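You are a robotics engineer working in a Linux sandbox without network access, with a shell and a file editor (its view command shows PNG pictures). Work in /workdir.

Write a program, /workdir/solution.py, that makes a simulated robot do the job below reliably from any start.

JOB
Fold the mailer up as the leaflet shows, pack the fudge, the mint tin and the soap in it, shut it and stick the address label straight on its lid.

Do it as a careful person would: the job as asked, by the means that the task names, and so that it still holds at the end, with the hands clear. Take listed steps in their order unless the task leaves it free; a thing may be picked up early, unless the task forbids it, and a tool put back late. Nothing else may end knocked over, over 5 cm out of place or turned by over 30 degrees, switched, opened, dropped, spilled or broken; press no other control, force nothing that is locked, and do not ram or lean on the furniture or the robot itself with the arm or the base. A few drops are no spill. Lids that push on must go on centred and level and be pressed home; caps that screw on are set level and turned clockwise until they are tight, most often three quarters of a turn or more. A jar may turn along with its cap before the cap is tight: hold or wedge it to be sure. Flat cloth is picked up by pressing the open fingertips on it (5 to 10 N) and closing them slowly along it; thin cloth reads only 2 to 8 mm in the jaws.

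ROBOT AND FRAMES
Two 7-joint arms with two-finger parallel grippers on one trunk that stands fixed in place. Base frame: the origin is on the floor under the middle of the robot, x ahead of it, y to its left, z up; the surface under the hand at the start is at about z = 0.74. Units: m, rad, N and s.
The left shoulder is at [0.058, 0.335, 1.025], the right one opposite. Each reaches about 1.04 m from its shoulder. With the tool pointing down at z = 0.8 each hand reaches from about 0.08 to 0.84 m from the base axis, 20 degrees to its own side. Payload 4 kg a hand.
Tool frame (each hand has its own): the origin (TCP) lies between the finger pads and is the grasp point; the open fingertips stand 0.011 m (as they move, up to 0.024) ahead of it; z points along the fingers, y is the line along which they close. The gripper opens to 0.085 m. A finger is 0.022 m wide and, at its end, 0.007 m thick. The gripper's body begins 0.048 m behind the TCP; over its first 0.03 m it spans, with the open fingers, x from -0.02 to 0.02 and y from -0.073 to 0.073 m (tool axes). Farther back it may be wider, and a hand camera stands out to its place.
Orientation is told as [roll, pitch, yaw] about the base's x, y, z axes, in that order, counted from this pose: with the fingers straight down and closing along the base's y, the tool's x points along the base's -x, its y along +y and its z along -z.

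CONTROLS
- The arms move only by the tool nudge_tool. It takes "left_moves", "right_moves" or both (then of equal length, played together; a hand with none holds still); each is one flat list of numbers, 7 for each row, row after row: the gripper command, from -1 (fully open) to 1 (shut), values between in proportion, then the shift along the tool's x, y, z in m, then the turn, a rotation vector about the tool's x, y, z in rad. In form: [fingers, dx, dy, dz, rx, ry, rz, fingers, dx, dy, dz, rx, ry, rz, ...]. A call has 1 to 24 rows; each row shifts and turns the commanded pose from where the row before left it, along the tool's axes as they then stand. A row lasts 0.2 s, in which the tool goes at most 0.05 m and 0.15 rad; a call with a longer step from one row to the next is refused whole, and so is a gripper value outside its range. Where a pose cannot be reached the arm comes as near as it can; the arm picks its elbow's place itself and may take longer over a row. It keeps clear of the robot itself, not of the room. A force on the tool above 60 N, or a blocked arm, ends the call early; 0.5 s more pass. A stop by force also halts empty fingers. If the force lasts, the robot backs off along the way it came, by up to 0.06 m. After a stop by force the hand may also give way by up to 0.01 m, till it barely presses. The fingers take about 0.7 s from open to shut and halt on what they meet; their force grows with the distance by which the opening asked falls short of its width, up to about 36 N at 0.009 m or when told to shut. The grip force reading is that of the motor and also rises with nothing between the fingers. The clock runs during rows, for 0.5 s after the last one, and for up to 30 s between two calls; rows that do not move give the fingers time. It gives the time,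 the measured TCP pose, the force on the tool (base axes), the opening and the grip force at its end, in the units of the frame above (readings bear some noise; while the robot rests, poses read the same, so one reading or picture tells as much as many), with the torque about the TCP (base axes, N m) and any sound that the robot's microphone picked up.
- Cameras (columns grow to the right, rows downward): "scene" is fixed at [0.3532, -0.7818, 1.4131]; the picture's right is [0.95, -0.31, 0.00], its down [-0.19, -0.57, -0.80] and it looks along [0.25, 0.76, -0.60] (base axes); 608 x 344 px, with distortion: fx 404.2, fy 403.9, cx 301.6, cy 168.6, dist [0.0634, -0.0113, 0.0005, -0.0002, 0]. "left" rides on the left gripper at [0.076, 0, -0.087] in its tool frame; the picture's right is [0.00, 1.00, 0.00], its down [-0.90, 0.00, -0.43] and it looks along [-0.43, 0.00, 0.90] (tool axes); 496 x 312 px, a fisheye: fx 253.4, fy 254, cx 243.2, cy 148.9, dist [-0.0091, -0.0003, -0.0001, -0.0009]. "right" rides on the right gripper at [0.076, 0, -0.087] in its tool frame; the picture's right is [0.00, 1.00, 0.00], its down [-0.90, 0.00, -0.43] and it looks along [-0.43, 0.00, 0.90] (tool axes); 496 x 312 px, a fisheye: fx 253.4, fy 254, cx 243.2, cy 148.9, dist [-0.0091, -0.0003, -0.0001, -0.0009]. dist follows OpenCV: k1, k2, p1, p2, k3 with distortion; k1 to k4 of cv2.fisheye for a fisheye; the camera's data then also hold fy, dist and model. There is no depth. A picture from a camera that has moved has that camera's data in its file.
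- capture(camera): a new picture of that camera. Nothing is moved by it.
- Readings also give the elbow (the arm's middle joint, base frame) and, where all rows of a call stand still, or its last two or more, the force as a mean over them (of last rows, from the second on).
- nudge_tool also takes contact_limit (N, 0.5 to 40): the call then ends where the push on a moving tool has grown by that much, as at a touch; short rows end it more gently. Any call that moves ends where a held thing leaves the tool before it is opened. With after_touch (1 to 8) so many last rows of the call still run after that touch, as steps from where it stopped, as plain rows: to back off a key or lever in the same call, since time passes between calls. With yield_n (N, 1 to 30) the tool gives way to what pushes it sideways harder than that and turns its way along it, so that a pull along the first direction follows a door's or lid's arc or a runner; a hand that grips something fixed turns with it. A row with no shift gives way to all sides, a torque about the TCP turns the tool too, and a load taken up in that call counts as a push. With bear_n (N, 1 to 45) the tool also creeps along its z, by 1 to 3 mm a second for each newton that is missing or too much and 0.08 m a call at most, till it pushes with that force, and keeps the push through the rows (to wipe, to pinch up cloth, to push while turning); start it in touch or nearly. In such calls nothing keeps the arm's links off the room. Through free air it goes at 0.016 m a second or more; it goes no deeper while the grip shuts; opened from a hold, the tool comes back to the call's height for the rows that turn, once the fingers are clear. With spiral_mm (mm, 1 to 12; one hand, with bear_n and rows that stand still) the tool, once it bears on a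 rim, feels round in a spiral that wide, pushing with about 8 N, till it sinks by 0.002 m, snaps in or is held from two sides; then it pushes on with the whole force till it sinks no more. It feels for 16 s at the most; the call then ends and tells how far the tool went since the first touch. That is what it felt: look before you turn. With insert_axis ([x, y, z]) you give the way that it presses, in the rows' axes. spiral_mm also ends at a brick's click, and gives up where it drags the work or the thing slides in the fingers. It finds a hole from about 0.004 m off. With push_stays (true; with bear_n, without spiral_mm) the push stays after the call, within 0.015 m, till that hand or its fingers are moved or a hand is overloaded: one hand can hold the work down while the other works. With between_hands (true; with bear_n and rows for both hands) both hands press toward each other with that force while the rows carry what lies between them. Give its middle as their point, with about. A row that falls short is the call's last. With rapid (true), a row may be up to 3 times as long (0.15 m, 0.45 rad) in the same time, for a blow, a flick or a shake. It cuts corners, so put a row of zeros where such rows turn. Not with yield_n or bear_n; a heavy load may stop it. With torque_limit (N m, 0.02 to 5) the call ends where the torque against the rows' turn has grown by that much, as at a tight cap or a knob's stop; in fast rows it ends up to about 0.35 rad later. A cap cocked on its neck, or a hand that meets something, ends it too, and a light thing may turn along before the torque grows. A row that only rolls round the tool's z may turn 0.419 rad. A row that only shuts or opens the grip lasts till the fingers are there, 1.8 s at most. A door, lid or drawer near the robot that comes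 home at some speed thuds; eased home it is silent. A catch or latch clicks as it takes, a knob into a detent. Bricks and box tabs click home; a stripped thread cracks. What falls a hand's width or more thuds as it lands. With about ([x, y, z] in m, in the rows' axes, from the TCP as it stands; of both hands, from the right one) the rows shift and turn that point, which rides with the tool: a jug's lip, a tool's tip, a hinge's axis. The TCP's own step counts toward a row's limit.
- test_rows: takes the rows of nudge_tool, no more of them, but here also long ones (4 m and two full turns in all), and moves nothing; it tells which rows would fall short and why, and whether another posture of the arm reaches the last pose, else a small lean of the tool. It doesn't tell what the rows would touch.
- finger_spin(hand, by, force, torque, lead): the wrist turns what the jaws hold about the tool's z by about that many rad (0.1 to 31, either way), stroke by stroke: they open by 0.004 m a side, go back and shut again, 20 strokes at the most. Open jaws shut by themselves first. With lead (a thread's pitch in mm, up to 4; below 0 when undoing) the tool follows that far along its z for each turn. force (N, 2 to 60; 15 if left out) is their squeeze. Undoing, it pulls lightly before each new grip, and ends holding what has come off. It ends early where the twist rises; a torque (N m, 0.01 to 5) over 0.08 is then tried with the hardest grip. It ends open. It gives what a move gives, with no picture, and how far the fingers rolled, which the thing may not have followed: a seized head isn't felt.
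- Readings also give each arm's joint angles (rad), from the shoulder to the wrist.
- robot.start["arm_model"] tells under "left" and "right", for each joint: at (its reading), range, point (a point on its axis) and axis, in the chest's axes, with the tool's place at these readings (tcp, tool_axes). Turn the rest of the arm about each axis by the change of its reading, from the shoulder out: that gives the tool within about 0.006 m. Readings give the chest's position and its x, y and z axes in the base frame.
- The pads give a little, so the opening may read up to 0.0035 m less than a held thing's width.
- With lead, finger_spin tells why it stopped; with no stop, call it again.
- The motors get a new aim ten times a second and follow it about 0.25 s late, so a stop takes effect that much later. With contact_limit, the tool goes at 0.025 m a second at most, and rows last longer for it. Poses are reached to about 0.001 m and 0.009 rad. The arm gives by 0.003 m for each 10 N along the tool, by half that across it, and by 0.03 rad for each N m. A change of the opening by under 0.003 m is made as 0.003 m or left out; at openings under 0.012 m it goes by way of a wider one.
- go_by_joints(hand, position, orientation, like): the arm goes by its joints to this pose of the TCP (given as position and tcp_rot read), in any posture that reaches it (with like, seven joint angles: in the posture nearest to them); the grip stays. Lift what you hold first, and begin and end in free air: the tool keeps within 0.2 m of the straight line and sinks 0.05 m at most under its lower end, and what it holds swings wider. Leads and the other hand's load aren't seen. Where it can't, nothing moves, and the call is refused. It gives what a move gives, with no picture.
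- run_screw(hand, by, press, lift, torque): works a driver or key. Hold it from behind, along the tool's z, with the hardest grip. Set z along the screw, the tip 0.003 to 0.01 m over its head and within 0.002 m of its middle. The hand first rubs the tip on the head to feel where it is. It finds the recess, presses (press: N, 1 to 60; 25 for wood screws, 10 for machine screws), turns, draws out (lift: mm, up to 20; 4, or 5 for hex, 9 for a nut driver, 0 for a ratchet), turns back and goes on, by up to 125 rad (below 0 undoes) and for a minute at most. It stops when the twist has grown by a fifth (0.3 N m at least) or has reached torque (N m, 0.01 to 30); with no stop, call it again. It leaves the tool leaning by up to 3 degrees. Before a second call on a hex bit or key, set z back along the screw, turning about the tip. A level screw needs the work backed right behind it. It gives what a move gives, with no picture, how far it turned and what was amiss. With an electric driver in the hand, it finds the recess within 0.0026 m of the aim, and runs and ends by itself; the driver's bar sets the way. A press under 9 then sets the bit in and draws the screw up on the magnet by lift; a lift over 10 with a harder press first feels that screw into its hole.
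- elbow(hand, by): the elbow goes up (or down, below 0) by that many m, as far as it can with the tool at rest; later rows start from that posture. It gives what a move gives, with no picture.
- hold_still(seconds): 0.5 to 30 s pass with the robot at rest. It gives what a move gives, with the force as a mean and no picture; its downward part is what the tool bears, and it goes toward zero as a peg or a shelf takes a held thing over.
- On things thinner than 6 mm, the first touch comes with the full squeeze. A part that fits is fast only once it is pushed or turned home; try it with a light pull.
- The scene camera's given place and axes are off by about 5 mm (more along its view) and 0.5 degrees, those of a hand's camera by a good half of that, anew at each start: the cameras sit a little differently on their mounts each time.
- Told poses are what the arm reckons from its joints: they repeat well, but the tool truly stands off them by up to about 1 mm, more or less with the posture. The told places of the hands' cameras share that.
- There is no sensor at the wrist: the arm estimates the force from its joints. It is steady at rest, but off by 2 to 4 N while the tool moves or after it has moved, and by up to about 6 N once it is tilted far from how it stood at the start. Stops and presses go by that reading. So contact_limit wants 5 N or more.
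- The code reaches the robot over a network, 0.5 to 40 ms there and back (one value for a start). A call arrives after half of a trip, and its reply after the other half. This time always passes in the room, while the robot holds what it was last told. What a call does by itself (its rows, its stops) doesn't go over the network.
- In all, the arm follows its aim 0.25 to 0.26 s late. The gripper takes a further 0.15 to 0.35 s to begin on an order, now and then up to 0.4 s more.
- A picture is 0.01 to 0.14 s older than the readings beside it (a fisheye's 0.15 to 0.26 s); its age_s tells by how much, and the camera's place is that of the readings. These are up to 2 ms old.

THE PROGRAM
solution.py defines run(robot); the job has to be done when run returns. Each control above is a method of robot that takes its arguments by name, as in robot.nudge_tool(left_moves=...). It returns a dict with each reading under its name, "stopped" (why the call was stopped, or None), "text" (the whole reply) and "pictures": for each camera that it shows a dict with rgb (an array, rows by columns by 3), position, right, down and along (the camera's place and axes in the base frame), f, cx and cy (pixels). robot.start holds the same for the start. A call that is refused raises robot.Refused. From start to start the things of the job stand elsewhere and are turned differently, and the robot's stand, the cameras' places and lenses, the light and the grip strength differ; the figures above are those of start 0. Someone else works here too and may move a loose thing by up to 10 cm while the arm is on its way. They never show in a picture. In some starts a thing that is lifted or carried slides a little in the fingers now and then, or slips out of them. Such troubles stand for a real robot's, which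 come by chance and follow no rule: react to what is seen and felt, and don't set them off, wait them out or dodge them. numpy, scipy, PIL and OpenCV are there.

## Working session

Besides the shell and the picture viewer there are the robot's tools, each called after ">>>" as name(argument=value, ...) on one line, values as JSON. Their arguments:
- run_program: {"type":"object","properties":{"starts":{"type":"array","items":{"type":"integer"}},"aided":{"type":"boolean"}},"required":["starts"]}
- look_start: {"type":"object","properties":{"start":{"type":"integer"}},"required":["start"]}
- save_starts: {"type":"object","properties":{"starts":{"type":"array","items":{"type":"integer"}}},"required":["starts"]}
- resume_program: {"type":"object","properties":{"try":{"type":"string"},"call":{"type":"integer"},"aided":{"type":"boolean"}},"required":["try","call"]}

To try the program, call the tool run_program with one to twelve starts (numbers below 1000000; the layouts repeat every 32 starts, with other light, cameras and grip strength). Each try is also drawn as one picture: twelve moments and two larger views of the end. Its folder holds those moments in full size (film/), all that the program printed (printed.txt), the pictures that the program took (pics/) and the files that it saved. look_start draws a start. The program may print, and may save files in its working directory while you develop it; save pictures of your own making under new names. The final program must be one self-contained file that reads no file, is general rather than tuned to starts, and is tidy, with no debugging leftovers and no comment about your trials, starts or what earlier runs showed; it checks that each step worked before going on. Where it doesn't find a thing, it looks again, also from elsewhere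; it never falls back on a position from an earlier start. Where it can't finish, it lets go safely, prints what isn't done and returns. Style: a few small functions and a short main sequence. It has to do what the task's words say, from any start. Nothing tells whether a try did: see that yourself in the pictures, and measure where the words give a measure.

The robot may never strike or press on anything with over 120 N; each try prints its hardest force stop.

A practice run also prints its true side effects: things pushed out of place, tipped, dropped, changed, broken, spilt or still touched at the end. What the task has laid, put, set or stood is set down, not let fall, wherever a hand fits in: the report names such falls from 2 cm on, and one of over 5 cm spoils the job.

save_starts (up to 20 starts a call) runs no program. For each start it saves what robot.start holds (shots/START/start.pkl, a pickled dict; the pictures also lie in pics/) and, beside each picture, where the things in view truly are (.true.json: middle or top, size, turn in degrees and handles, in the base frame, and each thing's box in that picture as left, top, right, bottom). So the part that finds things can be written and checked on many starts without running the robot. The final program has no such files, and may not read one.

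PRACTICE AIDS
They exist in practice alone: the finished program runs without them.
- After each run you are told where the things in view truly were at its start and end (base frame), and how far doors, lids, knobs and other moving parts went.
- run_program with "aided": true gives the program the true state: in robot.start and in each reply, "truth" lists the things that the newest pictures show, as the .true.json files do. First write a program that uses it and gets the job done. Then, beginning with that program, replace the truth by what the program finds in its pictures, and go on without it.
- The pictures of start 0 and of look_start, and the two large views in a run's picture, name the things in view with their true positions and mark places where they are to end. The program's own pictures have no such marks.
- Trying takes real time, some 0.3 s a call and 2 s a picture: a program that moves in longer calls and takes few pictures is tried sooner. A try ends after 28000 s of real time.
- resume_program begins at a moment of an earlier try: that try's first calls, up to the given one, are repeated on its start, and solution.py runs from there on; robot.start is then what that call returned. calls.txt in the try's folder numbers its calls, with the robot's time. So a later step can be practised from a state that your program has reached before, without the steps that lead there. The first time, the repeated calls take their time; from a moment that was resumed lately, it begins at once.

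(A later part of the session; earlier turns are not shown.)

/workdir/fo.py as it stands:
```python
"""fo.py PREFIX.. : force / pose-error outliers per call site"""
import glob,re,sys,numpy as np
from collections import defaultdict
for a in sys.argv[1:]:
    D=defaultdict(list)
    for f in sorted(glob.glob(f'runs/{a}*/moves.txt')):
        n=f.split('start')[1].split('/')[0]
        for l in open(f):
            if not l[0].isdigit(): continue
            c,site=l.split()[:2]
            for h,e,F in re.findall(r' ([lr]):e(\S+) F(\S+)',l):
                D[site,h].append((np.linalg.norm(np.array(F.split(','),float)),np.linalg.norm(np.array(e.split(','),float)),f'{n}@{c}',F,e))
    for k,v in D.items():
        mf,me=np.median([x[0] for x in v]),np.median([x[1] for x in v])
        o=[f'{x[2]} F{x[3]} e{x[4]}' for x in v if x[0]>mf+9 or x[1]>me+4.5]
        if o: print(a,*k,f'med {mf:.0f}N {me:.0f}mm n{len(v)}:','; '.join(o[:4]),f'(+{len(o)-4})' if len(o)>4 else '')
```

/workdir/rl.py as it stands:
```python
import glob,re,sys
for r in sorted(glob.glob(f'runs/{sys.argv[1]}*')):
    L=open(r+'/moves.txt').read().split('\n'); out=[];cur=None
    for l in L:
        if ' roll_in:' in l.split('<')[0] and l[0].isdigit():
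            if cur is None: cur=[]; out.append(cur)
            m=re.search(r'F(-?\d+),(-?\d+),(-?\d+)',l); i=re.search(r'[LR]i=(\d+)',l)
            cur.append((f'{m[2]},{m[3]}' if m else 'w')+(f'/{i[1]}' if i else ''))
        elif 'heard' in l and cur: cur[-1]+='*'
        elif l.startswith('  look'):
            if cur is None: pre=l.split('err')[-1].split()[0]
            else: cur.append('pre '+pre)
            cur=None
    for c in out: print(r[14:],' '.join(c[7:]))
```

>>> run_program(starts=[312,313,314,315,316,317,318,319,323,328,333,342], aided=true)

```text
start 312: the program ran to its end; ended at 996 s after 567 calls; force stops 0; side effects: none; picture: runs/084_start312/film.png
truly, at the start (base frame, m): mailer middle [0.644, 0.153, 0.741], turned 153.0 degrees; fudge middle [0.644, 0.436, 0.748], turned 161.0 degrees; mailer inside top [0.642, 0.149, 0.743], turned 153.0 degrees; mint tin middle [0.411, 0.462, 0.748], turned 83.0 degrees; soap middle [0.47, 0.358, 0.748], turned 134.0 degrees; address label middle [0.429, -0.294, 0.816], turned -115.0 degrees; mailer right lid wing middle [0.459, 0.04, 0.741], turned to 0.0 degrees (shut 90.0, open 0.0); mailer tuck flap middle [0.519, -0.09, 0.741], turned to -0.0 degrees (shut 90.0, open 0.0); mailer right front ear middle [0.579, 0.29, 0.741], turned to -0.0 degrees (shut 90.0, open 0.0); mailer lid middle [0.559, -0.012, 0.741], turned to -0.0 degrees (shut 90.0, open 0.0); mailer right back ear middle [0.494, 0.127, 0.741], turned to 0.0 degrees (shut 90.0, open 0.0); mailer right inner wall middle [0.459, 0.248, 0.741], turned to 0.0 degrees (shut 90.0, open 0.0); mailer right wall top middle [0.492, 0.231, 0.741], turned to 0.0 degrees (shut 90.0, open 0.0); mailer back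 wall middle [0.601, 0.07, 0.741], turned to -0.0 degrees (shut 90.0, open 0.0); label feeder middle [0.459, -0.308, 0.777], turned -115.0 degrees; mailer right outer wall middle [0.526, 0.214, 0.741], turned to -0.0 degrees (shut 90.0, open 0.0)
truly, at the end (base frame, m): address label middle [0.533, 0.006, 0.81], turned -92.0 degrees
truly, parts that move: mailer right lid wing turns from 90 (shut) to 0 (open) degrees: 0 at the start, 0 to 158.8 on the way, 94.3 at the end; mailer tuck flap turns from 90 (shut) to 0 (open) degrees: -0 at the start, -0.4 to 127.4 on the way, 88.1 at the end; mailer right front ear turns from 90 (shut) to 0 (open) degrees: -0 at the start, -1.2 to 157.3 on the way, 89.6 at the end; mailer lid turns from 90 (shut) to 0 (open) degrees: -0 at the start, -3.9 to 91.5 on the way, 91.5 at the end; mailer right back ear turns from 90 (shut) to 0 (open) degrees: 0 at the start, -4.7 to 150.9 on the way, 89.5 at the end; mailer right inner wall turns from 90 (shut) to 0 (open) degrees: 0 at the start, 0 to 154.7 on the way, 89 at the end; mailer right wall top turns from 90 (shut) to 0 (open) degrees: 0 at the start, 0 to 94 on the way, 90.4 at the end; mailer back wall turns from 90 (shut) to 0 (open) degrees: -0 at the start, -0 to 143.4 on the way, 90.3 at the end

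start 313: the program ran to its end; ended at 1002 s after 562 calls; force stops 0; side effects: none; picture: runs/084_start313/film.png
truly, at the start (base frame, m): mailer middle [0.53, 0.167, 0.741], turned -140.0 degrees; fudge middle [0.514, 0.49, 0.748], turned -5.0 degrees; mailer inside top [0.532, 0.164, 0.743], turned -140.0 degrees; mint tin middle [0.672, 0.433, 0.748], turned -62.0 degrees; soap middle [0.423, 0.365, 0.748], turned -6.0 degrees; address label middle [0.577, -0.295, 0.816], turned -80.0 degrees; mailer right inner wall middle [0.37, 0.033, 0.741], turned to 0.0 degrees (shut 90.0, open 0.0); mailer right wall top middle [0.399, 0.057, 0.741], turned to -0.0 degrees (shut 90.0, open 0.0); mailer right outer wall middle [0.428, 0.081, 0.741], turned to -0.0 degrees (shut 90.0, open 0.0); mailer right back ear middle [0.496, 0.018, 0.741], turned to 0.0 degrees (shut 90.0, open 0.0); mailer right front ear middle [0.377, 0.159, 0.741], turned to -0.0 degrees (shut 90.0, open 0.0); mailer right lid wing middle [0.563, -0.048, 0.741], turned to 0.0 degrees (shut 90.0, open 0.0); mailer back wall middle [0.59, 0.095, 0.741], turned to -0.0 degrees (shut 90.0, open 0.0); mailer left front ear middle [0.563, 0.315, 0.741], turned to -0.0 degrees (shut 90.0, open 0.0); mailer front wall middle [0.469, 0.238, 0.741], turned to 0.0 degrees (shut 90.0, open 0.0); mailer lid middle [0.649, 0.025, 0.741], turned to -0.0 degrees (shut 90.0, open 0.0)
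truly, at the end (base frame, m): address label middle [0.533, 0.005, 0.81], turned -91.0 degrees
truly, parts that move: mailer right inner wall turns from 90 (shut) to 0 (open) degrees: 0 at the start, 0 to 154.6 on the way, 88.8 at the end; mailer right wall top turns from 90 (shut) to 0 (open) degrees: -0 at the start, -0 to 94 on the way, 90.6 at the end; mailer right outer wall turns from 90 (shut) to 0 (open) degrees: -0 at the start, -0 to 90.5 on the way, 89.6 at the end; mailer right back ear turns from 90 (shut) to 0 (open) degrees: 0 at the start, -5.5 to 151.4 on the way, 89.5 at the end; mailer right front ear turns from 90 (shut) to 0 (open) degrees: -0 at the start, -6.2 to 157.8 on the way, 89.5 at the end; mailer right lid wing turns from 90 (shut) to 0 (open) degrees: 0 at the start, 0 to 156.6 on the way, 91.9 at the end; mailer back wall turns from 90 (shut) to 0 (open) degrees: -0 at the start, -0 to 143.7 on the way, 90.3 at the end; mailer left front ear turns from 90 (shut) to 0 (open) degrees: -0 at the start, -18.3 to 157.1 on the way, 89.5 at the end

start 314: the program ran to its end; ended at 1020 s after 586 calls; force stops 0; side effects: none; picture: runs/084_start314/film.png
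truly, at the start (base frame, m): mailer middle [0.606, -0.095, 0.741], turned 7.0 degrees; fudge middle [0.677, 0.324, 0.748], turned 30.0 degrees; mailer inside top [0.605, -0.091, 0.743], turned 7.0 degrees; mint tin middle [0.521, 0.367, 0.748], turned -12.0 degrees; soap middle [0.447, 0.269, 0.748], turned -15.0 degrees; address label middle [0.592, -0.445, 0.816], turned -63.0 degrees; mailer left front ear middle [0.497, -0.202, 0.741], turned to -0.0 degrees (shut 90.0, open 0.0); mailer left outer wall middle [0.474, -0.112, 0.741], turned to -0.0 degrees (shut 90.0, open 0.0); mailer left wall top middle [0.436, -0.116, 0.741], turned to 0.0 degrees (shut 90.0, open 0.0); mailer front wall middle [0.617, -0.188, 0.741], turned to 0.0 degrees (shut 90.0, open 0.0); mailer left inner wall middle [0.399, -0.121, 0.741], turned to 0.0 degrees (shut 90.0, open 0.0); mailer tuck flap middle [0.572, 0.176, 0.741], turned to -0.0 degrees (shut 90.0, open 0.0); mailer left lid wing middle [0.471, 0.075, 0.741], turned to 0.0 degrees (shut 90.0, open 0.0); label feeder middle [0.622, -0.43, 0.777], turned -63.0 degrees; mailer left back ear middle [0.474, -0.019, 0.741], turned to 0.0 degrees (shut 90.0, open 0.0); mailer lid middle [0.583, 0.089, 0.741], turned to -0.0 degrees (shut 90.0, open 0.0)
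truly, at the end (base frame, m): address label middle [0.533, 0.001, 0.811], turned -91.0 degrees
truly, parts that move: mailer left front ear turns from 90 (shut) to 0 (open) degrees: -0 at the start, -11 to 156 on the way, 89.5 at the end; mailer left outer wall turns from 90 (shut) to 0 (open) degrees: -0 at the start, -0.1 to 90.5 on the way, 89.6 at the end; mailer left wall top turns from 90 (shut) to 0 (open) degrees: 0 at the start, 0 to 94.1 on the way, 90.4 at the end; mailer front wall turns from 90 (shut) to 0 (open) degrees: 0 at the start, 0 to 141.1 on the way, 89.4 at the end; mailer left inner wall turns from 90 (shut) to 0 (open) degrees: 0 at the start, 0 to 153 on the way, 89 at the end; mailer tuck flap turns from 90 (shut) to 0 (open) degrees: -0 at the start, -0 to 127 on the way, 88.7 at the end; mailer left lid wing turns from 90 (shut) to 0 (open) degrees: 0 at the start, 0 to 158.4 on the way, 89.2 at the end; mailer left back ear turns from 90 (shut) to 0 (open) degrees: 0 at the start, -17.2 to 150.2 on the way, 89.5 at the end

start 315: the program ran to its end; ended at 971 s after 545 calls; force stops 0; side effects: none; picture: runs/084_start315/film.png
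truly, at the start (base frame, m): mailer middle [0.471, 0.101, 0.741], turned -88.0 degrees; fudge middle [0.661, 0.299, 0.748], turned -17.0 degrees; mailer inside top [0.475, 0.101, 0.743], turned -88.0 degrees; mint tin middle [0.513, 0.459, 0.748], turned -68.0 degrees; soap middle [0.376, 0.459, 0.748], turned -82.0 degrees; address label middle [0.487, -0.3, 0.816], turned -119.0 degrees; mailer right front ear middle [0.383, -0.024, 0.741], turned to -0.0 degrees (shut 90.0, open 0.0); mailer right outer wall middle [0.475, -0.032, 0.741], turned to -0.0 degrees (shut 90.0, open 0.0); mailer right wall top middle [0.477, -0.07, 0.741], turned to 0.0 degrees (shut 90.0, open 0.0); mailer front wall middle [0.378, 0.097, 0.741], turned to 0.0 degrees (shut 90.0, open 0.0); mailer right inner wall middle [0.478, -0.107, 0.741], turned to 0.0 degrees (shut 90.0, open 0.0); mailer left inner wall middle [0.464, 0.309, 0.741], turned to 0.0 degrees (shut 90.0, open 0.0); mailer right back ear middle [0.567, -0.018, 0.741], turned to 0.0 degrees (shut 90.0, open 0.0); mailer left wall top middle [0.465, 0.271, 0.741], turned to 0.0 degrees (shut 90.0, open 0.0); mailer back wall middle [0.564, 0.104, 0.741], turned to -0.0 degrees (shut 90.0, open 0.0); mailer left front ear middle [0.375, 0.219, 0.741], turned to -0.0 degrees (shut 90.0, open 0.0)
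truly, at the end (base frame, m): address label middle [0.533, -0.002, 0.81], turned -92.0 degrees
truly, parts that move: mailer right front ear turns from 90 (shut) to 0 (open) degrees: -0 at the start, -5.3 to 157.9 on the way, 89.6 at the end; mailer right outer wall turns from 90 (shut) to 0 (open) degrees: -0 at the start, -0 to 90.5 on the way, 89.6 at the end; mailer right wall top turns from 90 (shut) to 0 (open) degrees: 0 at the start, 0 to 94 on the way, 90.6 at the end; mailer front wall turns from 90 (shut) to 0 (open) degrees: 0 at the start, 0 to 143.9 on the way, 89.4 at the end; mailer right inner wall turns from 90 (shut) to 0 (open) degrees: 0 at the start, -0.1 to 154.6 on the way, 88.8 at the end; mailer left inner wall turns from 90 (shut) to 0 (open) degrees: 0 at the start, 0 to 154.4 on the way, 89.9 at the end; mailer right back ear turns from 90 (shut) to 0 (open) degrees: 0 at the start, -5.9 to 151.6 on the way, 89.5 at the end; mailer left wall top turns from 90 (shut) to 0 (open) degrees: 0 at the start, 0 to 94 on the way, 89.6 at the end

start 316: the program ran to its end; ended at 1001 s after 575 calls; force stops 0; side effects: none; picture: runs/084_start316/film.png
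truly, at the start (base frame, m): mailer middle [0.549, -0.076, 0.741], turned -91.0 degrees; fudge middle [0.7, 0.194, 0.748], turned -53.0 degrees; mailer inside top [0.553, -0.076, 0.743], turned -91.0 degrees; mint tin middle [0.514, 0.283, 0.748], turned 151.0 degrees; soap middle [0.485, 0.404, 0.748], turned 100.0 degrees; address label middle [0.487, -0.401, 0.816], turned -122.0 degrees; mailer left inner wall middle [0.554, 0.132, 0.741], turned to 0.0 degrees (shut 90.0, open 0.0); mailer right front ear middle [0.454, -0.195, 0.741], turned to -0.0 degrees (shut 90.0, open 0.0); mailer left wall top middle [0.553, 0.095, 0.741], turned to 0.0 degrees (shut 90.0, open 0.0); mailer front wall middle [0.456, -0.074, 0.741], turned to 0.0 degrees (shut 90.0, open 0.0); mailer right outer wall middle [0.546, -0.209, 0.741], turned to -0.0 degrees (shut 90.0, open 0.0); mailer right wall top middle [0.545, -0.247, 0.741], turned to 0.0 degrees (shut 90.0, open 0.0); mailer left outer wall middle [0.552, 0.057, 0.741], turned to -0.0 degrees (shut 90.0, open 0.0); mailer right inner wall middle [0.545, -0.284, 0.741], turned to 0.0 degrees (shut 90.0, open 0.0); mailer left front ear middle [0.46, 0.048, 0.741], turned to -0.0 degrees (shut 90.0, open 0.0); mailer left back ear middle [0.644, 0.044, 0.741], turned to 0.0 degrees (shut 90.0, open 0.0)
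truly, at the end (base frame, m): address label middle [0.532, 0.006, 0.81], turned -91.0 degrees
truly, parts that move: mailer left inner wall turns from 90 (shut) to 0 (open) degrees: 0 at the start, 0 to 154.4 on the way, 89.8 at the end; mailer right front ear turns from 90 (shut) to 0 (open) degrees: -0 at the start, -3.3 to 157.4 on the way, 89.6 at the end; mailer left wall top turns from 90 (shut) to 0 (open) degrees: 0 at the start, 0 to 94 on the way, 89.6 at the end; mailer front wall turns from 90 (shut) to 0 (open) degrees: 0 at the start, 0 to 142.9 on the way, 89.4 at the end; mailer right outer wall turns from 90 (shut) to 0 (open) degrees: -0 at the start, -0 to 90.5 on the way, 89.6 at the end; mailer right wall top turns from 90 (shut) to 0 (open) degrees: 0 at the start, 0 to 94 on the way, 90 at the end; mailer left outer wall turns from 90 (shut) to 0 (open) degrees: -0 at the start, -0 to 90.5 on the way, 89.6 at the end; mailer right inner wall turns from 90 (shut) to 0 (open) degrees: 0 at the start, -0.3 to 154.6 on the way, 89.4 at the end

start 317: the program ran to its end; ended at 1004 s after 571 calls; force stops 0; side effects: none; picture: runs/084_start317/film.png
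truly, at the start (base frame, m): mailer middle [0.521, 0.125, 0.741], turned -160.0 degrees; fudge middle [0.665, 0.348, 0.748], turned -90.0 degrees; mailer inside top [0.523, 0.121, 0.743], turned -160.0 degrees; mint tin middle [0.502, 0.395, 0.748], turned 24.0 degrees; soap middle [0.618, 0.467, 0.748], turned 88.0 degrees; address label middle [0.53, -0.286, 0.816], turned -53.0 degrees; mailer front wall middle [0.489, 0.213, 0.741], turned to 0.0 degrees (shut 90.0, open 0.0); mailer left front ear middle [0.604, 0.253, 0.741], turned to -0.0 degrees (shut 90.0, open 0.0); mailer right back ear middle [0.438, -0.003, 0.741], turned to 0.0 degrees (shut 90.0, open 0.0); mailer right lid wing middle [0.478, -0.088, 0.741], turned to 0.0 degrees (shut 90.0, open 0.0); mailer right inner wall middle [0.325, 0.054, 0.741], turned to -0.0 degrees (shut 90.0, open 0.0); mailer right wall top middle [0.36, 0.067, 0.741], turned to -0.0 degrees (shut 90.0, open 0.0); mailer right outer wall middle [0.396, 0.08, 0.741], turned to -0.0 degrees (shut 90.0, open 0.0); mailer right front ear middle [0.376, 0.17, 0.741], turned to -0.0 degrees (shut 90.0, open 0.0); mailer left outer wall middle [0.646, 0.17, 0.741], turned to -0.0 degrees (shut 90.0, open 0.0); mailer left wall top middle [0.682, 0.183, 0.741], turned to 0.0 degrees (shut 90.0, open 0.0)
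truly, at the end (base frame, m): address label middle [0.53, -0.001, 0.81], turned -92.0 degrees
truly, parts that move: mailer front wall turns from 90 (shut) to 0 (open) degrees: 0 at the start, -0.1 to 143.1 on the way, 89.4 at the end; mailer left front ear turns from 90 (shut) to 0 (open) degrees: -0 at the start, -15.5 to 157.2 on the way, 89.5 at the end; mailer right back ear turns from 90 (shut) to 0 (open) degrees: 0 at the start, -5.1 to 153.9 on the way, 89.5 at the end; mailer right lid wing turns from 90 (shut) to 0 (open) degrees: 0 at the start, 0 to 154.2 on the way, 91.2 at the end; mailer right inner wall turns from 90 (shut) to 0 (open) degrees: -0 at the start, -0.3 to 154.5 on the way, 88.3 at the end; mailer right wall top turns from 90 (shut) to 0 (open) degrees: -0 at the start, -0 to 94 on the way, 91.1 at the end; mailer right outer wall turns from 90 (shut) to 0 (open) degrees: -0 at the start, -0 to 90.5 on the way, 89.6 at the end; mailer right front ear turns from 90 (shut) to 0 (open) degrees: -0 at the start, -14.3 to 154.2 on the way, 89.5 at the end

start 318: the program ran to its end; ended at 966 s after 548 calls; force stops 0; side effects: none; picture: runs/084_start318/film.png
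truly, at the start (base frame, m): mailer middle [0.546, -0.055, 0.741], turned -82.0 degrees; fudge middle [0.715, 0.186, 0.748], turned -125.0 degrees; mailer inside top [0.55, -0.054, 0.743], turned -82.0 degrees; mint tin middle [0.699, 0.369, 0.748], turned -17.0 degrees; soap middle [0.481, 0.318, 0.748], turned 30.0 degrees; address label middle [0.62, -0.41, 0.816], turned -102.0 degrees; mailer left inner wall middle [0.517, 0.151, 0.741], turned to 0.0 degrees (shut 90.0, open 0.0); mailer left wall top middle [0.522, 0.115, 0.741], turned to 0.0 degrees (shut 90.0, open 0.0); mailer right front ear middle [0.472, -0.188, 0.741], turned to -0.0 degrees (shut 90.0, open 0.0); mailer front wall middle [0.454, -0.068, 0.741], turned to 0.0 degrees (shut 90.0, open 0.0); mailer left outer wall middle [0.527, 0.077, 0.741], turned to -0.0 degrees (shut 90.0, open 0.0); mailer left front ear middle [0.438, 0.052, 0.741], turned to -0.0 degrees (shut 90.0, open 0.0); mailer right outer wall middle [0.565, -0.186, 0.741], turned to -0.0 degrees (shut 90.0, open 0.0); mailer right wall top middle [0.571, -0.224, 0.741], turned to 0.0 degrees (shut 90.0, open 0.0); mailer left back ear middle [0.62, 0.079, 0.741], turned to 0.0 degrees (shut 90.0, open 0.0); mailer right inner wall middle [0.576, -0.26, 0.741], turned to 0.0 degrees (shut 90.0, open 0.0)
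truly, at the end (base frame, m): address label middle [0.534, 0.002, 0.811], turned -92.0 degrees
truly, parts that move: mailer left inner wall turns from 90 (shut) to 0 (open) degrees: 0 at the start, 0 to 154.5 on the way, 89.5 at the end; mailer left wall top turns from 90 (shut) to 0 (open) degrees: 0 at the start, 0 to 94 on the way, 89.9 at the end; mailer right front ear turns from 90 (shut) to 0 (open) degrees: -0 at the start, -1 to 156.5 on the way, 89.5 at the end; mailer front wall turns from 90 (shut) to 0 (open) degrees: 0 at the start, 0 to 143.2 on the way, 89.4 at the end; mailer left outer wall turns from 90 (shut) to 0 (open) degrees: -0 at the start, -0 to 90.5 on the way, 89.6 at the end; mailer left front ear turns from 90 (shut) to 0 (open) degrees: -0 at the start, -16.9 to 155.8 on the way, 89.5 at the end; mailer right outer wall turns from 90 (shut) to 0 (open) degrees: -0 at the start, -0 to 90.5 on the way, 89.6 at the end; mailer right wall top turns from 90 (shut) to 0 (open) degrees: 0 at the start, 0 to 94 on the way, 90.5 at the end

start 319: the program ran to its end; ended at 1019 s after 570 calls; force stops 0; side effects: none; picture: runs/084_start319/film.png
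truly, at the start (base frame, m): mailer middle [0.521, 0.024, 0.741], turned -84.0 degrees; fudge middle [0.61, 0.47, 0.748], turned -145.0 degrees; mailer inside top [0.525, 0.024, 0.743], turned -84.0 degrees; mint tin middle [0.766, 0.346, 0.748], turned -19.0 degrees; soap middle [0.628, 0.313, 0.748], turned -59.0 degrees; address label middle [0.651, -0.248, 0.816], turned -116.0 degrees; mailer right outer wall middle [0.535, -0.108, 0.741], turned to -0.0 degrees (shut 90.0, open 0.0); mailer right wall top middle [0.539, -0.146, 0.741], turned to 0.0 degrees (shut 90.0, open 0.0); mailer right inner wall middle [0.543, -0.183, 0.741], turned to 0.0 degrees (shut 90.0, open 0.0); mailer right front ear middle [0.442, -0.106, 0.741], turned to -0.0 degrees (shut 90.0, open 0.0); mailer right back ear middle [0.626, -0.087, 0.741], turned to 0.0 degrees (shut 90.0, open 0.0); label feeder middle [0.681, -0.263, 0.777], turned -116.0 degrees; mailer front wall middle [0.429, 0.014, 0.741], turned to 0.0 degrees (shut 90.0, open 0.0); mailer back wall middle [0.615, 0.034, 0.741], turned to -0.0 degrees (shut 90.0, open 0.0); mailer left inner wall middle [0.5, 0.231, 0.741], turned to 0.0 degrees (shut 90.0, open 0.0); mailer right lid wing middle [0.718, -0.069, 0.741], turned to 0.0 degrees (shut 90.0, open 0.0)
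truly, at the end (base frame, m): address label middle [0.533, 0.005, 0.81], turned -91.0 degrees
truly, parts that move: mailer right outer wall turns from 90 (shut) to 0 (open) degrees: -0 at the start, -0 to 90.5 on the way, 89.6 at the end; mailer right wall top turns from 90 (shut) to 0 (open) degrees: 0 at the start, 0 to 94 on the way, 90.8 at the end; mailer right inner wall turns from 90 (shut) to 0 (open) degrees: 0 at the start, 0 to 154.5 on the way, 88.6 at the end; mailer right front ear turns from 90 (shut) to 0 (open) degrees: -0 at the start, -17.3 to 154.7 on the way, 89.5 at the end; mailer right back ear turns from 90 (shut) to 0 (open) degrees: 0 at the start, -5.4 to 150.4 on the way, 89.5 at the end; mailer front wall turns from 90 (shut) to 0 (open) degrees: 0 at the start, 0 to 144.1 on the way, 89.4 at the end; mailer back wall turns from 90 (shut) to 0 (open) degrees: -0 at the start, -0.2 to 143.7 on the way, 90.6 at the end; mailer left inner wall turns from 90 (shut) to 0 (open) degrees: 0 at the start, 0 to 154.4 on the way, 94.3 at the end

start 323: the program ran to its end; ended at 971 s after 549 calls; force stops 0; side effects: none; picture: runs/084_start323/film.png
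truly, at the start (base frame, m): mailer middle [0.498, -0.136, 0.741], turned -15.0 degrees; fudge middle [0.607, 0.387, 0.748], turned -107.0 degrees; mailer inside top [0.499, -0.132, 0.743], turned -15.0 degrees; mint tin middle [0.424, 0.188, 0.748], turned 91.0 degrees; soap middle [0.361, 0.407, 0.748], turned -178.0 degrees; address label middle [0.475, -0.386, 0.816], turned -121.0 degrees; mailer tuck flap middle [0.567, 0.129, 0.741], turned to -0.0 degrees (shut 90.0, open 0.0); mailer left front ear middle [0.358, -0.195, 0.741], turned to -0.0 degrees (shut 90.0, open 0.0); mailer front wall middle [0.475, -0.226, 0.741], turned to 0.0 degrees (shut 90.0, open 0.0); mailer left outer wall middle [0.37, -0.103, 0.741], turned to -0.0 degrees (shut 90.0, open 0.0); mailer left wall top middle [0.333, -0.093, 0.741], turned to -0.0 degrees (shut 90.0, open 0.0); mailer left inner wall middle [0.297, -0.084, 0.741], turned to -0.0 degrees (shut 90.0, open 0.0); mailer left back ear middle [0.404, -0.016, 0.741], turned to 0.0 degrees (shut 90.0, open 0.0); mailer back wall middle [0.522, -0.046, 0.741], turned to -0.0 degrees (shut 90.0, open 0.0); mailer left lid wing middle [0.436, 0.072, 0.741], turned to 0.0 degrees (shut 90.0, open 0.0); mailer lid middle [0.545, 0.043, 0.741], turned to -0.0 degrees (shut 90.0, open 0.0)
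truly, at the end (base frame, m): address label middle [0.535, 0.002, 0.811], turned -91.0 degrees
truly, parts that move: mailer tuck flap turns from 90 (shut) to 0 (open) degrees: -0 at the start, -0.2 to 127.1 on the way, 88.2 at the end; mailer left front ear turns from 90 (shut) to 0 (open) degrees: -0 at the start, -17.7 to 156.8 on the way, 89.5 at the end; mailer front wall turns from 90 (shut) to 0 (open) degrees: 0 at the start, 0 to 143.8 on the way, 89.4 at the end; mailer left outer wall turns from 90 (shut) to 0 (open) degrees: -0 at the start, -0 to 90.5 on the way, 89.6 at the end; mailer left wall top turns from 90 (shut) to 0 (open) degrees: -0 at the start, -0 to 94 on the way, 89.5 at the end; mailer left inner wall turns from 90 (shut) to 0 (open) degrees: -0 at the start, -0 to 154.5 on the way, 89.9 at the end; mailer left back ear turns from 90 (shut) to 0 (open) degrees: 0 at the start, -18.2 to 151.6 on the way, 89.5 at the end; mailer back wall turns from 90 (shut) to 0 (open) degrees: -0 at the start, -0 to 144 on the way, 90.2 at the end

start 328: the program ran to its end; ended at 1007 s after 588 calls; force stops 0; side effects: none; picture: runs/084_start328/film.png
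truly, at the start (base frame, m): mailer middle [0.569, -0.072, 0.741], turned -18.0 degrees; fudge middle [0.575, 0.311, 0.748], turned 114.0 degrees; mailer inside top [0.57, -0.068, 0.743], turned -18.0 degrees; mint tin middle [0.38, 0.319, 0.748], turned -84.0 degrees; soap middle [0.71, 0.352, 0.748], turned 80.0 degrees; address label middle [0.438, -0.333, 0.816], turned -78.0 degrees; label feeder middle [0.471, -0.326, 0.777], turned -78.0 degrees; mailer front wall middle [0.54, -0.161, 0.741], turned to 0.0 degrees (shut 90.0, open 0.0); mailer left front ear middle [0.425, -0.122, 0.741], turned to -0.0 degrees (shut 90.0, open 0.0); mailer left lid wing middle [0.519, 0.14, 0.741], turned to 0.0 degrees (shut 90.0, open 0.0); mailer right front ear middle [0.656, -0.197, 0.741], turned to -0.0 degrees (shut 90.0, open 0.0); mailer left outer wall middle [0.442, -0.031, 0.741], turned to -0.0 degrees (shut 90.0, open 0.0); mailer tuck flap middle [0.654, 0.188, 0.741], turned to -0.0 degrees (shut 90.0, open 0.0); mailer left wall top middle [0.406, -0.019, 0.741], turned to 0.0 degrees (shut 90.0, open 0.0); mailer right outer wall middle [0.695, -0.113, 0.741], turned to -0.0 degrees (shut 90.0, open 0.0); mailer left back ear middle [0.482, 0.053, 0.741], turned to 0.0 degrees (shut 90.0, open 0.0)
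truly, at the end (base frame, m): address label middle [0.538, -0.002, 0.811], turned -92.0 degrees
truly, parts that move: mailer front wall turns from 90 (shut) to 0 (open) degrees: 0 at the start, 0 to 144.2 on the way, 89.4 at the end; mailer left front ear turns from 90 (shut) to 0 (open) degrees: -0 at the start, -17.8 to 155.2 on the way, 89.5 at the end; mailer left lid wing turns from 90 (shut) to 0 (open) degrees: 0 at the start, 0 to 161.6 on the way, 89.2 at the end; mailer right front ear turns from 90 (shut) to 0 (open) degrees: -0 at the start, -6.1 to 156.9 on the way, 89.6 at the end; mailer left outer wall turns from 90 (shut) to 0 (open) degrees: -0 at the start, -0 to 90.5 on the way, 89.6 at the end; mailer tuck flap turns from 90 (shut) to 0 (open) degrees: -0 at the start, -0 to 127.9 on the way, 88.1 at the end; mailer left wall top turns from 90 (shut) to 0 (open) degrees: 0 at the start, 0 to 92.6 on the way, 87.6 at the end; mailer right outer wall turns from 90 (shut) to 0 (open) degrees: -0 at the start, -0 to 90.5 on the way, 89.6 at the end

start 333: the program ran to its end; ended at 981 s after 564 calls; force stops 0; side effects: none; picture: runs/084_start333/film.png
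truly, at the start (base frame, m): mailer middle [0.545, -0.205, 0.741], turned -30.0 degrees; fudge middle [0.453, 0.086, 0.748], turned 165.0 degrees; mailer inside top [0.547, -0.201, 0.743], turned -30.0 degrees; mint tin middle [0.66, 0.157, 0.748], turned -96.0 degrees; soap middle [0.479, 0.366, 0.748], turned -151.0 degrees; address label middle [0.497, -0.449, 0.816], turned -88.0 degrees; mailer front wall middle [0.498, -0.286, 0.741], turned to 0.0 degrees (shut 90.0, open 0.0); mailer left front ear middle [0.393, -0.224, 0.741], turned to -0.0 degrees (shut 90.0, open 0.0); label feeder middle [0.53, -0.447, 0.777], turned -88.0 degrees; mailer left outer wall middle [0.429, -0.139, 0.741], turned to -0.0 degrees (shut 90.0, open 0.0); mailer left lid wing middle [0.539, 0.012, 0.741], turned to 0.0 degrees (shut 90.0, open 0.0); mailer right front ear middle [0.604, -0.345, 0.741], turned to -0.0 degrees (shut 90.0, open 0.0); mailer left wall top middle [0.396, -0.12, 0.741], turned to -0.0 degrees (shut 90.0, open 0.0); mailer left back ear middle [0.485, -0.064, 0.741], turned to 0.0 degrees (shut 90.0, open 0.0); mailer right outer wall middle [0.66, -0.271, 0.741], turned to -0.0 degrees (shut 90.0, open 0.0); mailer back wall middle [0.591, -0.123, 0.741], turned to -0.0 degrees (shut 90.0, open 0.0)
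truly, at the end (base frame, m): address label middle [0.532, 0.005, 0.81], turned -92.0 degrees
truly, parts that move: mailer front wall turns from 90 (shut) to 0 (open) degrees: 0 at the start, 0 to 141.7 on the way, 89.4 at the end; mailer left front ear turns from 90 (shut) to 0 (open) degrees: -0 at the start, -13.1 to 156.2 on the way, 89.5 at the end; mailer left outer wall turns from 90 (shut) to 0 (open) degrees: -0 at the start, -0 to 90.5 on the way, 89.6 at the end; mailer left lid wing turns from 90 (shut) to 0 (open) degrees: 0 at the start, 0 to 161.1 on the way, 89.2 at the end; mailer right front ear turns from 90 (shut) to 0 (open) degrees: -0 at the start, -11.3 to 158 on the way, 89.7 at the end; mailer left wall top turns from 90 (shut) to 0 (open) degrees: -0 at the start, -0 to 93.8 on the way, 89.7 at the end; mailer left back ear turns from 90 (shut) to 0 (open) degrees: 0 at the start, -17.2 to 148.3 on the way, 89.5 at the end; mailer right outer wall turns from 90 (shut) to 0 (open) degrees: -0 at the start, -0 to 90.5 on the way, 89.6 at the end

start 342: the program ran to its end; ended at 972 s after 549 calls; force stops 0; side effects: none; picture: runs/084_start342/film.png
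truly, at the start (base frame, m): mailer middle [0.519, -0.096, 0.741], turned -101.0 degrees; fudge middle [0.762, 0.332, 0.748], turned 163.0 degrees; mailer inside top [0.523, -0.097, 0.743], turned -101.0 degrees; mint tin middle [0.61, 0.315, 0.748], turned 33.0 degrees; soap middle [0.802, 0.154, 0.748], turned 66.0 degrees; address label middle [0.694, -0.358, 0.816], turned -111.0 degrees; mailer left inner wall middle [0.56, 0.108, 0.741], turned to 0.0 degrees (shut 90.0, open 0.0); mailer left wall top middle [0.553, 0.071, 0.741], turned to 0.0 degrees (shut 90.0, open 0.0); mailer left outer wall middle [0.545, 0.034, 0.741], turned to -0.0 degrees (shut 90.0, open 0.0); mailer left front ear middle [0.453, 0.041, 0.741], turned to -0.0 degrees (shut 90.0, open 0.0); mailer front wall middle [0.428, -0.078, 0.741], turned to 0.0 degrees (shut 90.0, open 0.0); mailer right front ear middle [0.405, -0.197, 0.741], turned to -0.0 degrees (shut 90.0, open 0.0); mailer right outer wall middle [0.493, -0.227, 0.741], turned to -0.0 degrees (shut 90.0, open 0.0); mailer right wall top middle [0.486, -0.264, 0.741], turned to 0.0 degrees (shut 90.0, open 0.0); mailer left back ear middle [0.633, 0.005, 0.741], turned to 0.0 degrees (shut 90.0, open 0.0); mailer back wall middle [0.611, -0.115, 0.741], turned to -0.0 degrees (shut 90.0, open 0.0)
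truly, at the end (base frame, m): address label middle [0.532, 0.002, 0.81], turned -91.0 degrees
truly, parts that move: mailer left inner wall turns from 90 (shut) to 0 (open) degrees: 0 at the start, -0.1 to 154.5 on the way, 90.6 at the end; mailer left wall top turns from 90 (shut) to 0 (open) degrees: 0 at the start, 0 to 93.2 on the way, 88.8 at the end; mailer left outer wall turns from 90 (shut) to 0 (open) degrees: -0 at the start, -0 to 90.5 on the way, 89.6 at the end; mailer left front ear turns from 90 (shut) to 0 (open) degrees: -0 at the start, -16.3 to 155.9 on the way, 89.5 at the end; mailer front wall turns from 90 (shut) to 0 (open) degrees: 0 at the start, 0 to 143.4 on the way, 89.4 at the end; mailer right front ear turns from 90 (shut) to 0 (open) degrees: -0 at the start, -1 to 157.2 on the way, 89.5 at the end; mailer right outer wall turns from 90 (shut) to 0 (open) degrees: -0 at the start, -0 to 90.5 on the way, 89.6 at the end; mailer right wall top turns from 90 (shut) to 0 (open) degrees: 0 at the start, 0 to 94 on the way, 90.7 at the end
```

```bash
cd /workdir; python3 mg.py 084; python3 fo.py 084 | grep -v "fold_ears:7\|shut_lid\|press_label\|home:\|roll_in" | cut -c1-250; python3 rl.py 084 | grep "^319\|^328\|^342"
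```

```text
cal                        0.9809 (084:319) 0.9835 .. 0.99 .. 0.9926 0.9935 (084:328)
q                          0.91 (084:315) 0.92 .. 0.99 .. 1.0 1.0 (084:342)
ex                         -3.4 (084:314@168) -2.4 .. 0.1 .. 2.3 2.4 (084:318@472)
ey                         -3.0 (084:317@97) -2.6 .. -0.1 .. 1.6 1.6 (084:333@319)
eyaw                       -0.8 (084:316@318) -0.7 .. -0.0 .. 0.7 1.1 (084:317@97)
felt                       0.1332 (084:312) 0.2332 .. 0.6332 .. 1.233 1.433 (084:333)
lift_ear(1,) Lbe           41 (084:319) 42 .. 43 .. 44 44 (084:342)
raise_wall(1,) B           80 (084:333) 81 .. 82 .. 82 82 (084:342)
raise_wall(1,) Lbe         0 (084:313) 0 .. 1 .. 3 5 (084:314)
lift_ear(-1,) Lfe          35 (084:333) 38 .. 42 .. 43 43 (084:323)
raise_wall(-1,) F          81 (084:312) 82 .. 84 .. 84 84 (084:333)
raise_wall(-1,) Lfe        0 (084:313) 0 .. 3 .. 8 9 (084:316)
fold_ears(-1,) F           73 (084:316) 74 .. 77 .. 77 77 (084:342)
fold_ears(-1,) B           65 (084:314) 65 .. 66 .. 67 67 (084:319)
fold_ears(-1,) Lfe         90 (084:312) 90 .. 90 .. 90 90 (084:342)
fold_ears(-1,) Lbe         89 (084:333) 90 .. 91 .. 92 93 (084:328)
n fold_ears(-1,)           2 (084:318) 2 .. 3 .. 3 3 (084:342)
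fold_ears(1,) F            75 (084:314) 75 .. 77 .. 78 78 (084:328)
fold_ears(1,) B            67 (084:333) 68 .. 70 .. 71 72 (084:314)
fold_ears(1,) Rfe          90 (084:312) 90 .. 90 .. 90 90 (084:342)
fold_ears(1,) Rbe          91 (084:315) 91 .. 92 .. 94 96 (084:317)
pull_upright(1,) F         75 (084:314) 75 .. 77 .. 78 78 (084:328)
pull_upright(1,) B         83 (084:312) 83 .. 83 .. 84 84 (084:342)
pull_upright(1,) Lfe       90 (084:312) 90 .. 90 .. 90 90 (084:342)
pull_upright(1,) Lbe       90 (084:333) 91 .. 93 .. 94 94 (084:342)
pull_upright(1,) Rfe       89 (084:328) 90 .. 90 .. 91 91 (084:323)
pull_upright(1,) Rbe       91 (084:315) 91 .. 93 .. 94 95 (084:317)
pull_upright(-1,) F        86 (084:314) 86 .. 87 .. 88 88 (084:328)
pull_upright(-1,) B        81 (084:312) 81 .. 82 .. 82 82 (084:342)
pull_upright(-1,) Lfe      90 (084:312) 90 .. 90 .. 90 90 (084:342)
pull_upright(-1,) Lbe      90 (084:333) 91 .. 93 .. 95 95 (084:342)
pull_upright(-1,) Rfe      89 (084:328) 90 .. 90 .. 91 91 (084:323)
pull_upright(-1,) Rbe      90 (084:316) 91 .. 93 .. 95 95 (084:342)
bend_inner(-1,) F          87 (084:342) 88 .. 88 .. 90 90 (084:333)
bend_inner(-1,) B          83 (084:312) 83 .. 83 .. 84 84 (084:323)
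bend_inner(-1,) Li         93 (084:312) 94 .. 95 .. 96 96 (084:342)
lift_outer(-1,) F          88 (084:312) 88 .. 89 .. 90 91 (084:318)
lift_outer(-1,) B          83 (084:313) 83 .. 84 .. 84 84 (084:323)
lift_outer(-1,) Lo         17 (084:316) 18 .. 19 .. 20 20 (084:328)
lift_outer(-1,) Li         82 (084:312) 82 .. 85 .. 88 92 (084:316)
roll_in(-1,) B             85 (084:313) 85 .. 86 .. 87 87 (084:323)
roll_in(-1,) Lo            85 (084:315) 85 .. 87 .. 89 89 (084:342)
bend_inner(1,) F           90 (084:313) 90 .. 90 .. 91 100 (084:314)
bend_inner(1,) B           88 (084:313) 89 .. 90 .. 91 91 (084:333)
bend_inner(1,) Ri          94 (084:314) 95 .. 96 .. 97 98 (084:315)
lift_outer(1,) F           90 (084:313) 90 .. 91 .. 91 100 (084:314)
lift_outer(1,) B           88 (084:313) 89 .. 90 .. 91 91 (084:333)
lift_outer(1,) Ro          18 (084:313) 19 .. 20 .. 20 20 (084:319)
lift_outer(1,) Ri          83 (084:314) 84 .. 85 .. 87 88 (084:313)
roll_in(1,) B              89 (084:313) 90 .. 90 .. 91 91 (084:333)
roll_in(1,) Ro             88 (084:314) 88 .. 89 .. 90 91 (084:319)
inhand                     0.5 (084:319) 0.5333 .. 0.8667 .. 1.0 1.0 (084:333)
inside                     0.0 (084:316) 0.0 .. 211.0 .. 307.0 313.0 (084:315)
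fold_flap() Lid            0 (084:312) 0 .. 1 .. 1 1 (084:342)
fold_flap() T              58 (084:314) 58 .. 60 .. 61 61 (084:333)
fold_wing(-1,) Lid         -4 (084:314) -4 .. -2 .. -2 -1 (084:313)
fold_wing(-1,) Lw          89 (084:312) 89 .. 90 .. 90 90 (084:342)
fold_wing(1,) Lid          -4 (084:333) -3 .. -2 .. -1 -1 (084:328)
fold_wing(1,) Rw           89 (084:314) 89 .. 90 .. 90 90 (084:342)
shut_lid() Lid             89 (084:333) 90 .. 91 .. 91 91 (084:342)
labq                       0.949 (084:318) 0.9605 .. 0.976 .. 0.9789 0.9865 (084:342)
laboff0                    0.7283 (084:328) 0.7391 .. 0.8587 .. 0.9348 0.9783 (084:323)
laboff1                    0.02198 (084:323) 0.06522 .. 0.08696 .. 0.2065 0.25 (084:318)
laboff2                    0.7391 (084:315) 0.7826 .. 0.8696 .. 0.8804 0.8913 (084:313)
laboff3                    0.9891 (084:315) 1.0 .. 1.0 .. 1.0 1.0 (084:342)
fudge F                    1.4 (084:312) 1.4 .. 1.6 .. 2.1 2.6 (084:313)
fudge short                0.7 (084:312) 0.7 .. 0.85 .. 1.0 1.0 (084:333)
084 pack:944<<genexpr>:886 l med 2N 1mm n40: 316@398 F1,0,-2 e-14,60,-75 
084 stick_label:1165<<genexpr>:886 l med 2N 0mm n14: 314@578 F0,-1,0 e18,-74,-70; 318@540 F3,-0,1 e18,-74,-70 
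319 -4,-1/121 w/120 -6,2/123 -10,2/122 -8,14/105 -8,20/99* -7,26/97 -7,30/93 -6,38/92 -5,44/91 -4,51/91 w/90 -4,1/91 -3,0/91 -3,1 pre -0.9,-0.1,0.6
319 3,-2/122 w/121 4,-0/124 8,-2/93 5,9/93 4,13/115 4,16/99* 2,21 2,23/95 1,28/93 -0,32/90 -1,35/88 -3,40/86 -5,45/93 w/93 3,-4/86 -2,-1/93 1,1 pre 0.2,-1.6,-0.2
328 -3,-0/121 w/120 -4,2/123 -7,2/123 -5,17/102 -5,21/100* -4,27/97 -4,32/92 -4,38/89 -2,46/89 -2,50/88 w/87 -2,-1/89 0,2/89 1,1 pre -0.3,1.0,0.4
328 4,0/122 w/121 5,2/124 8,1/123 5,12/90 4,16/112 5,18/99* 3,23/99 3,27/93 4,31/92 2,36/89 1,40/87 -1,47/86 w/86 3,-5/86 0,-1/86 1,0 pre 0.6,-1.9,-0.5
342 -1,-1/122 w/120 -4,0/123 -6,0/123 -5,15/108 -4,19/100* -5,24/95 -4,29/91 -3,34/90 -2,41/89 -1,45/89 -0,51/88 w/87 -2,-2/87 -2,-2/87 -1,-2 pre 0.6,-0.8,0.4
342 4,-0/122 w/120 6,1/124 10,1/123 6,14/89 6,17/100* 5,22/100 5,26/97 4,33/89 3,36/90 2,41/88 1,46/86 w/90 1,-4/86 0,-3/90 0,-1 pre 1.1,-1.1,-0.2
```

```bash
cd /workdir && grep "roll_in\|fold_side\|Lt=\|Li=" runs/084_start319/moves.txt | sed 's/ J[-0-9.,]*//g' | cut -c1-190 | head -48
```

```text
229 clamp:813<fold_side:892 t437 r:e0,0,1 F-0,1,-1 w40 g0
230 clamp:814<fold_side:892 t438 r:e-1,-0,1 F-0,0,-1 w3 g36 Rfe=89
231 clamp:815<fold_side:892 t439 r:e-1,0,5 F-2,-1,5 w3 g37 | (0.526, 0.19, -82.0, 0) Rbe=90
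232 look:464<fold_side:893 t440 l:e0,1,0 F0,-2,-2 w40 g0 | (0.527, 0.191, -82.0, 0)
233 look:465<fold_side:893 t441
237 lift_edge:712<bend_inner:822 t449 l:e-0,1,3 F-2,1,8 w0 g34 | (0.528, 0.186, -81.0, 0) Rfe=92 Rbe=92 Li=70 Lt=13
238 lift_edge:714<bend_inner:822 t450 l:e-0,1,0 F1,-3,0 w0 g34 | (0.528, 0.187, -81.0, 0) Li=32 Lt=6
240 push_over:723<bend_inner:823 t453 l:e-1,0,0 F1,0,1 w0 g34 Li=68 Lt=17 Lo=4
241 push_over:724<bend_inner:823 t455 l:e-0,-0,1 F-0,-3,2 w0 g34 Li=154 Lt=15 Lo=-0
243 push_over:726<bend_inner:823 t465 l:e-1,0,0 F0,-2,0 w0 g34 | (0.528, 0.19, -82.0, 0) Li=92 B=83
  look 246 t468 (527,189,-81.4) q0.99 err -0.7,-1.2,0.6 F=88/86 B=83/83 Li=95
247 lift_outer:836<<genexpr>:886 t471 l:e-0,1,-1 F1,-3,-0 w50 g0 Lt=7
248 lift_outer:837<<genexpr>:886 t473 l:e-1,1,-0 F1,-3,-0 w3 g36 Li=84 Lt=6
249 lift_outer:838<<genexpr>:886 t476 l:e-1,1,-1 F1,-2,-1 w3 g36 | (0.528, 0.189, -82.0, 0) Li=59 Lo=46
250 lift_outer:839<<genexpr>:886 t477 l:e-1,0,-1 F1,-1,1 w45 g0 | (0.528, 0.19, -82.0, 0) Li=79 Lt=7 Lo=18
  look 254 t481 (527,190,-81.4) q1.00 err -0.9,-0.1,0.6 F=88/87 B=83/83 Lo=19 Li=88
255 roll_in:860<<genexpr>:886 t484 l:e0,-0,-0 F-2,-2,-1 w85 g0 | (0.527, 0.19, -82.0, 0) Rfe=90.0 Rbe=90.0 Ro=0.7 Rt=0.2 Lfe=89.4 F=86.6 Lbe=89.5
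256 roll_in:861<<genexpr>:886 t485 l:e0,-0,-1 F-1,-2,-2 w85 g0 Li=91.0 Lt=7.0 Lo=19.2
257 roll_in:862<<genexpr>:886 t487 l:e-1,0,0 F-2,1,-3 w85 g1 | (0.527, 0.19, -81.0, 0) Rfe=90.3 Lt=6.9 Rbe=90.2 Lo=55.4
258 roll_in:863<<genexpr>:886 t489 l:e0,0,-0 F-1,-2,-3 w36 g0 | (0.527, 0.19, -82.0, 0) Lo=55.9
259 roll_in:864<<genexpr>:886 t490 l:e-1,1,0 F-1,1,-3 w36 g1 | (0.527, 0.189, -81.0, 0) Rfe=90.4 Rbe=90.4 Lo=87.4
260 roll_in:865<<genexpr>:886 t493 l:e-0,0,0 F0,-2,-0 w36 g1 | (0.528, 0.189, -82.0, 0) Lt=9.8 Li=123.9 Rfe=90.3 Lo=88.9 Rbe=90.3
261 roll_in:866<<genexpr>:886 t494 l:e-1,-0,1 F-0,-4,4 w36 g1 | (0.528, 0.19, -82.0, 0) Li=135.4 Lo=90.4 Rfe=89.9 Lt=15.3 Lbe=89.9 Lfe=90.0 Rbe=90.0 B=83.4
262 roll_in:867<<genexpr>:886 t497 l:e-1,-1,-0 F0,-4,-1 w9 g35 Li=121.9 Lt=57.6 Rfe=90.2 Lfe=89.9 Rbe=90.2 Ro=0.6 F=86.9
263 roll_in:868<<genexpr>:886 t502 Li=120.7 Lt=58.8 Rfe=89.6 Rbe=89.7
264 roll_in:869<<genexpr>:886 t503 l:e0,-2,1 F2,-6,2 w19 g2 | (0.527, 0.193, -82.0, 0) Li=123.2 Lt=52.7 Rfe=88.7 Lfe=90.0 Lbe=90.0 Rbe=88.9 F=87.0
265 roll_in:870<<genexpr>:886 t504 l:e-0,-4,0 F2,-10,2 w20 g3 | (0.526, 0.195, -82.0, 0) Lo=90.5 Li=122.9 Lt=55.7 Rfe=87.6 Rbe=87.9
266 roll_in:871<<genexpr>:886 t506 l:e1,-5,8 F-0,-8,14 w15 g6 | (0.526, 0.196, -82.0, 0) Lo=90.4 Li=105.4 Rfe=87.3 Lt=74.8 Rbe=87.6 F=87.1
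267 roll_in:874<<genexpr>:886 t506 l:e1,-5,10 F0,-8,20 w14 g5 Li=99.6 Lt=80.7
   >> 267 roll_in:874 heard: click, click
268 roll_in:874<<genexpr>:886 t507 l:e1,-6,13 F-1,-7,26 w14 g5 Li=97.9 Rfe=87.2 Lt=82.5 Rbe=87.5
269 roll_in:874<<genexpr>:886 t508 l:e1,-6,15 F-2,-7,30 w14 g4 Li=93.5 Rfe=87.1 Lbe=89.9 Lt=86.9 Rbe=87.4
270 roll_in:874<<genexpr>:886 t509 l:e1,-6,18 F-4,-6,38 w14 g4 Li=92.4 Rfe=86.9 Lbe=90.0 Lt=88.0 Rbe=87.2
271 roll_in:874<<genexpr>:886 t509 l:e1,-6,21 F-5,-5,44 w14 g3 Li=91.7 Rfe=86.8 Lt=88.7 Rbe=87.1 F=87.2
272 roll_in:874<<genexpr>:886 t510 l:e1,-6,24 F-6,-4,51 w14 g2 Li=91.0 Rfe=86.7 Lt=89.4 Rbe=87.0
273 roll_in:875<<genexpr>:886 t514 Li=90.1 Rfe=86.6 Lt=90.3 Rbe=86.9
274 roll_in:876<<genexpr>:886 t514 l:e-0,-0,-0 F2,-4,1 w14 g0 | (0.527, 0.194, -82.0, 0) Li=91.4 Lo=89.6 Lt=88.0 Rfe=87.6 Lbe=89.5 Lfe=89.5 Rbe=87.8
275 roll_in:877<<genexpr>:886 t516 l:e-0,-0,-0 F2,-3,0 w41 g0 | (0.526, 0.192, -82.0, 0) Li=91.6 Lt=87.8 Rfe=88.9 Rbe=89.0
276 roll_in:878<<genexpr>:886 t517 l:e-0,0,1 F3,-3,1 w41 g0 | (0.527, 0.192, -81.0, 0) Rfe=89.1 Rbe=89.3 F=87.4
277 look:464<roll_in:880 t519 l:e-0,-0,0 F1,-3,1 w41 g0 | (0.527, 0.191, -81.0, 0) B=84
278 look:465<roll_in:880 t520
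== roll_in(-1,) call 279 t520
280 fold_side:898<fold_tray:916 t524 r:e0,0,2 F-0,0,-2 w3 g36 | (0.527, 0.19, -81.0, 1) F=91 B=88
281 let_go:697<fold_side:902 t527 r:e-1,0,0 F0,-0,-1 w40 g0 | (0.526, 0.19, -81.0, 0)
282 let_go:698<fold_side:902 t528 r:e-0,-1,1 F-0,1,-3 w40 g0
283 look:464<fold_side:903 t530 l:e0,0,0 F1,-2,-1 w41 g0 r:e-0,-0,1 F2,0,-2 w40 g0
284 look:465<fold_side:903 t531
287 clamp:813<fold_side:892 t535 l:e0,-0,-0 F1,-3,-0 w41 g0
```

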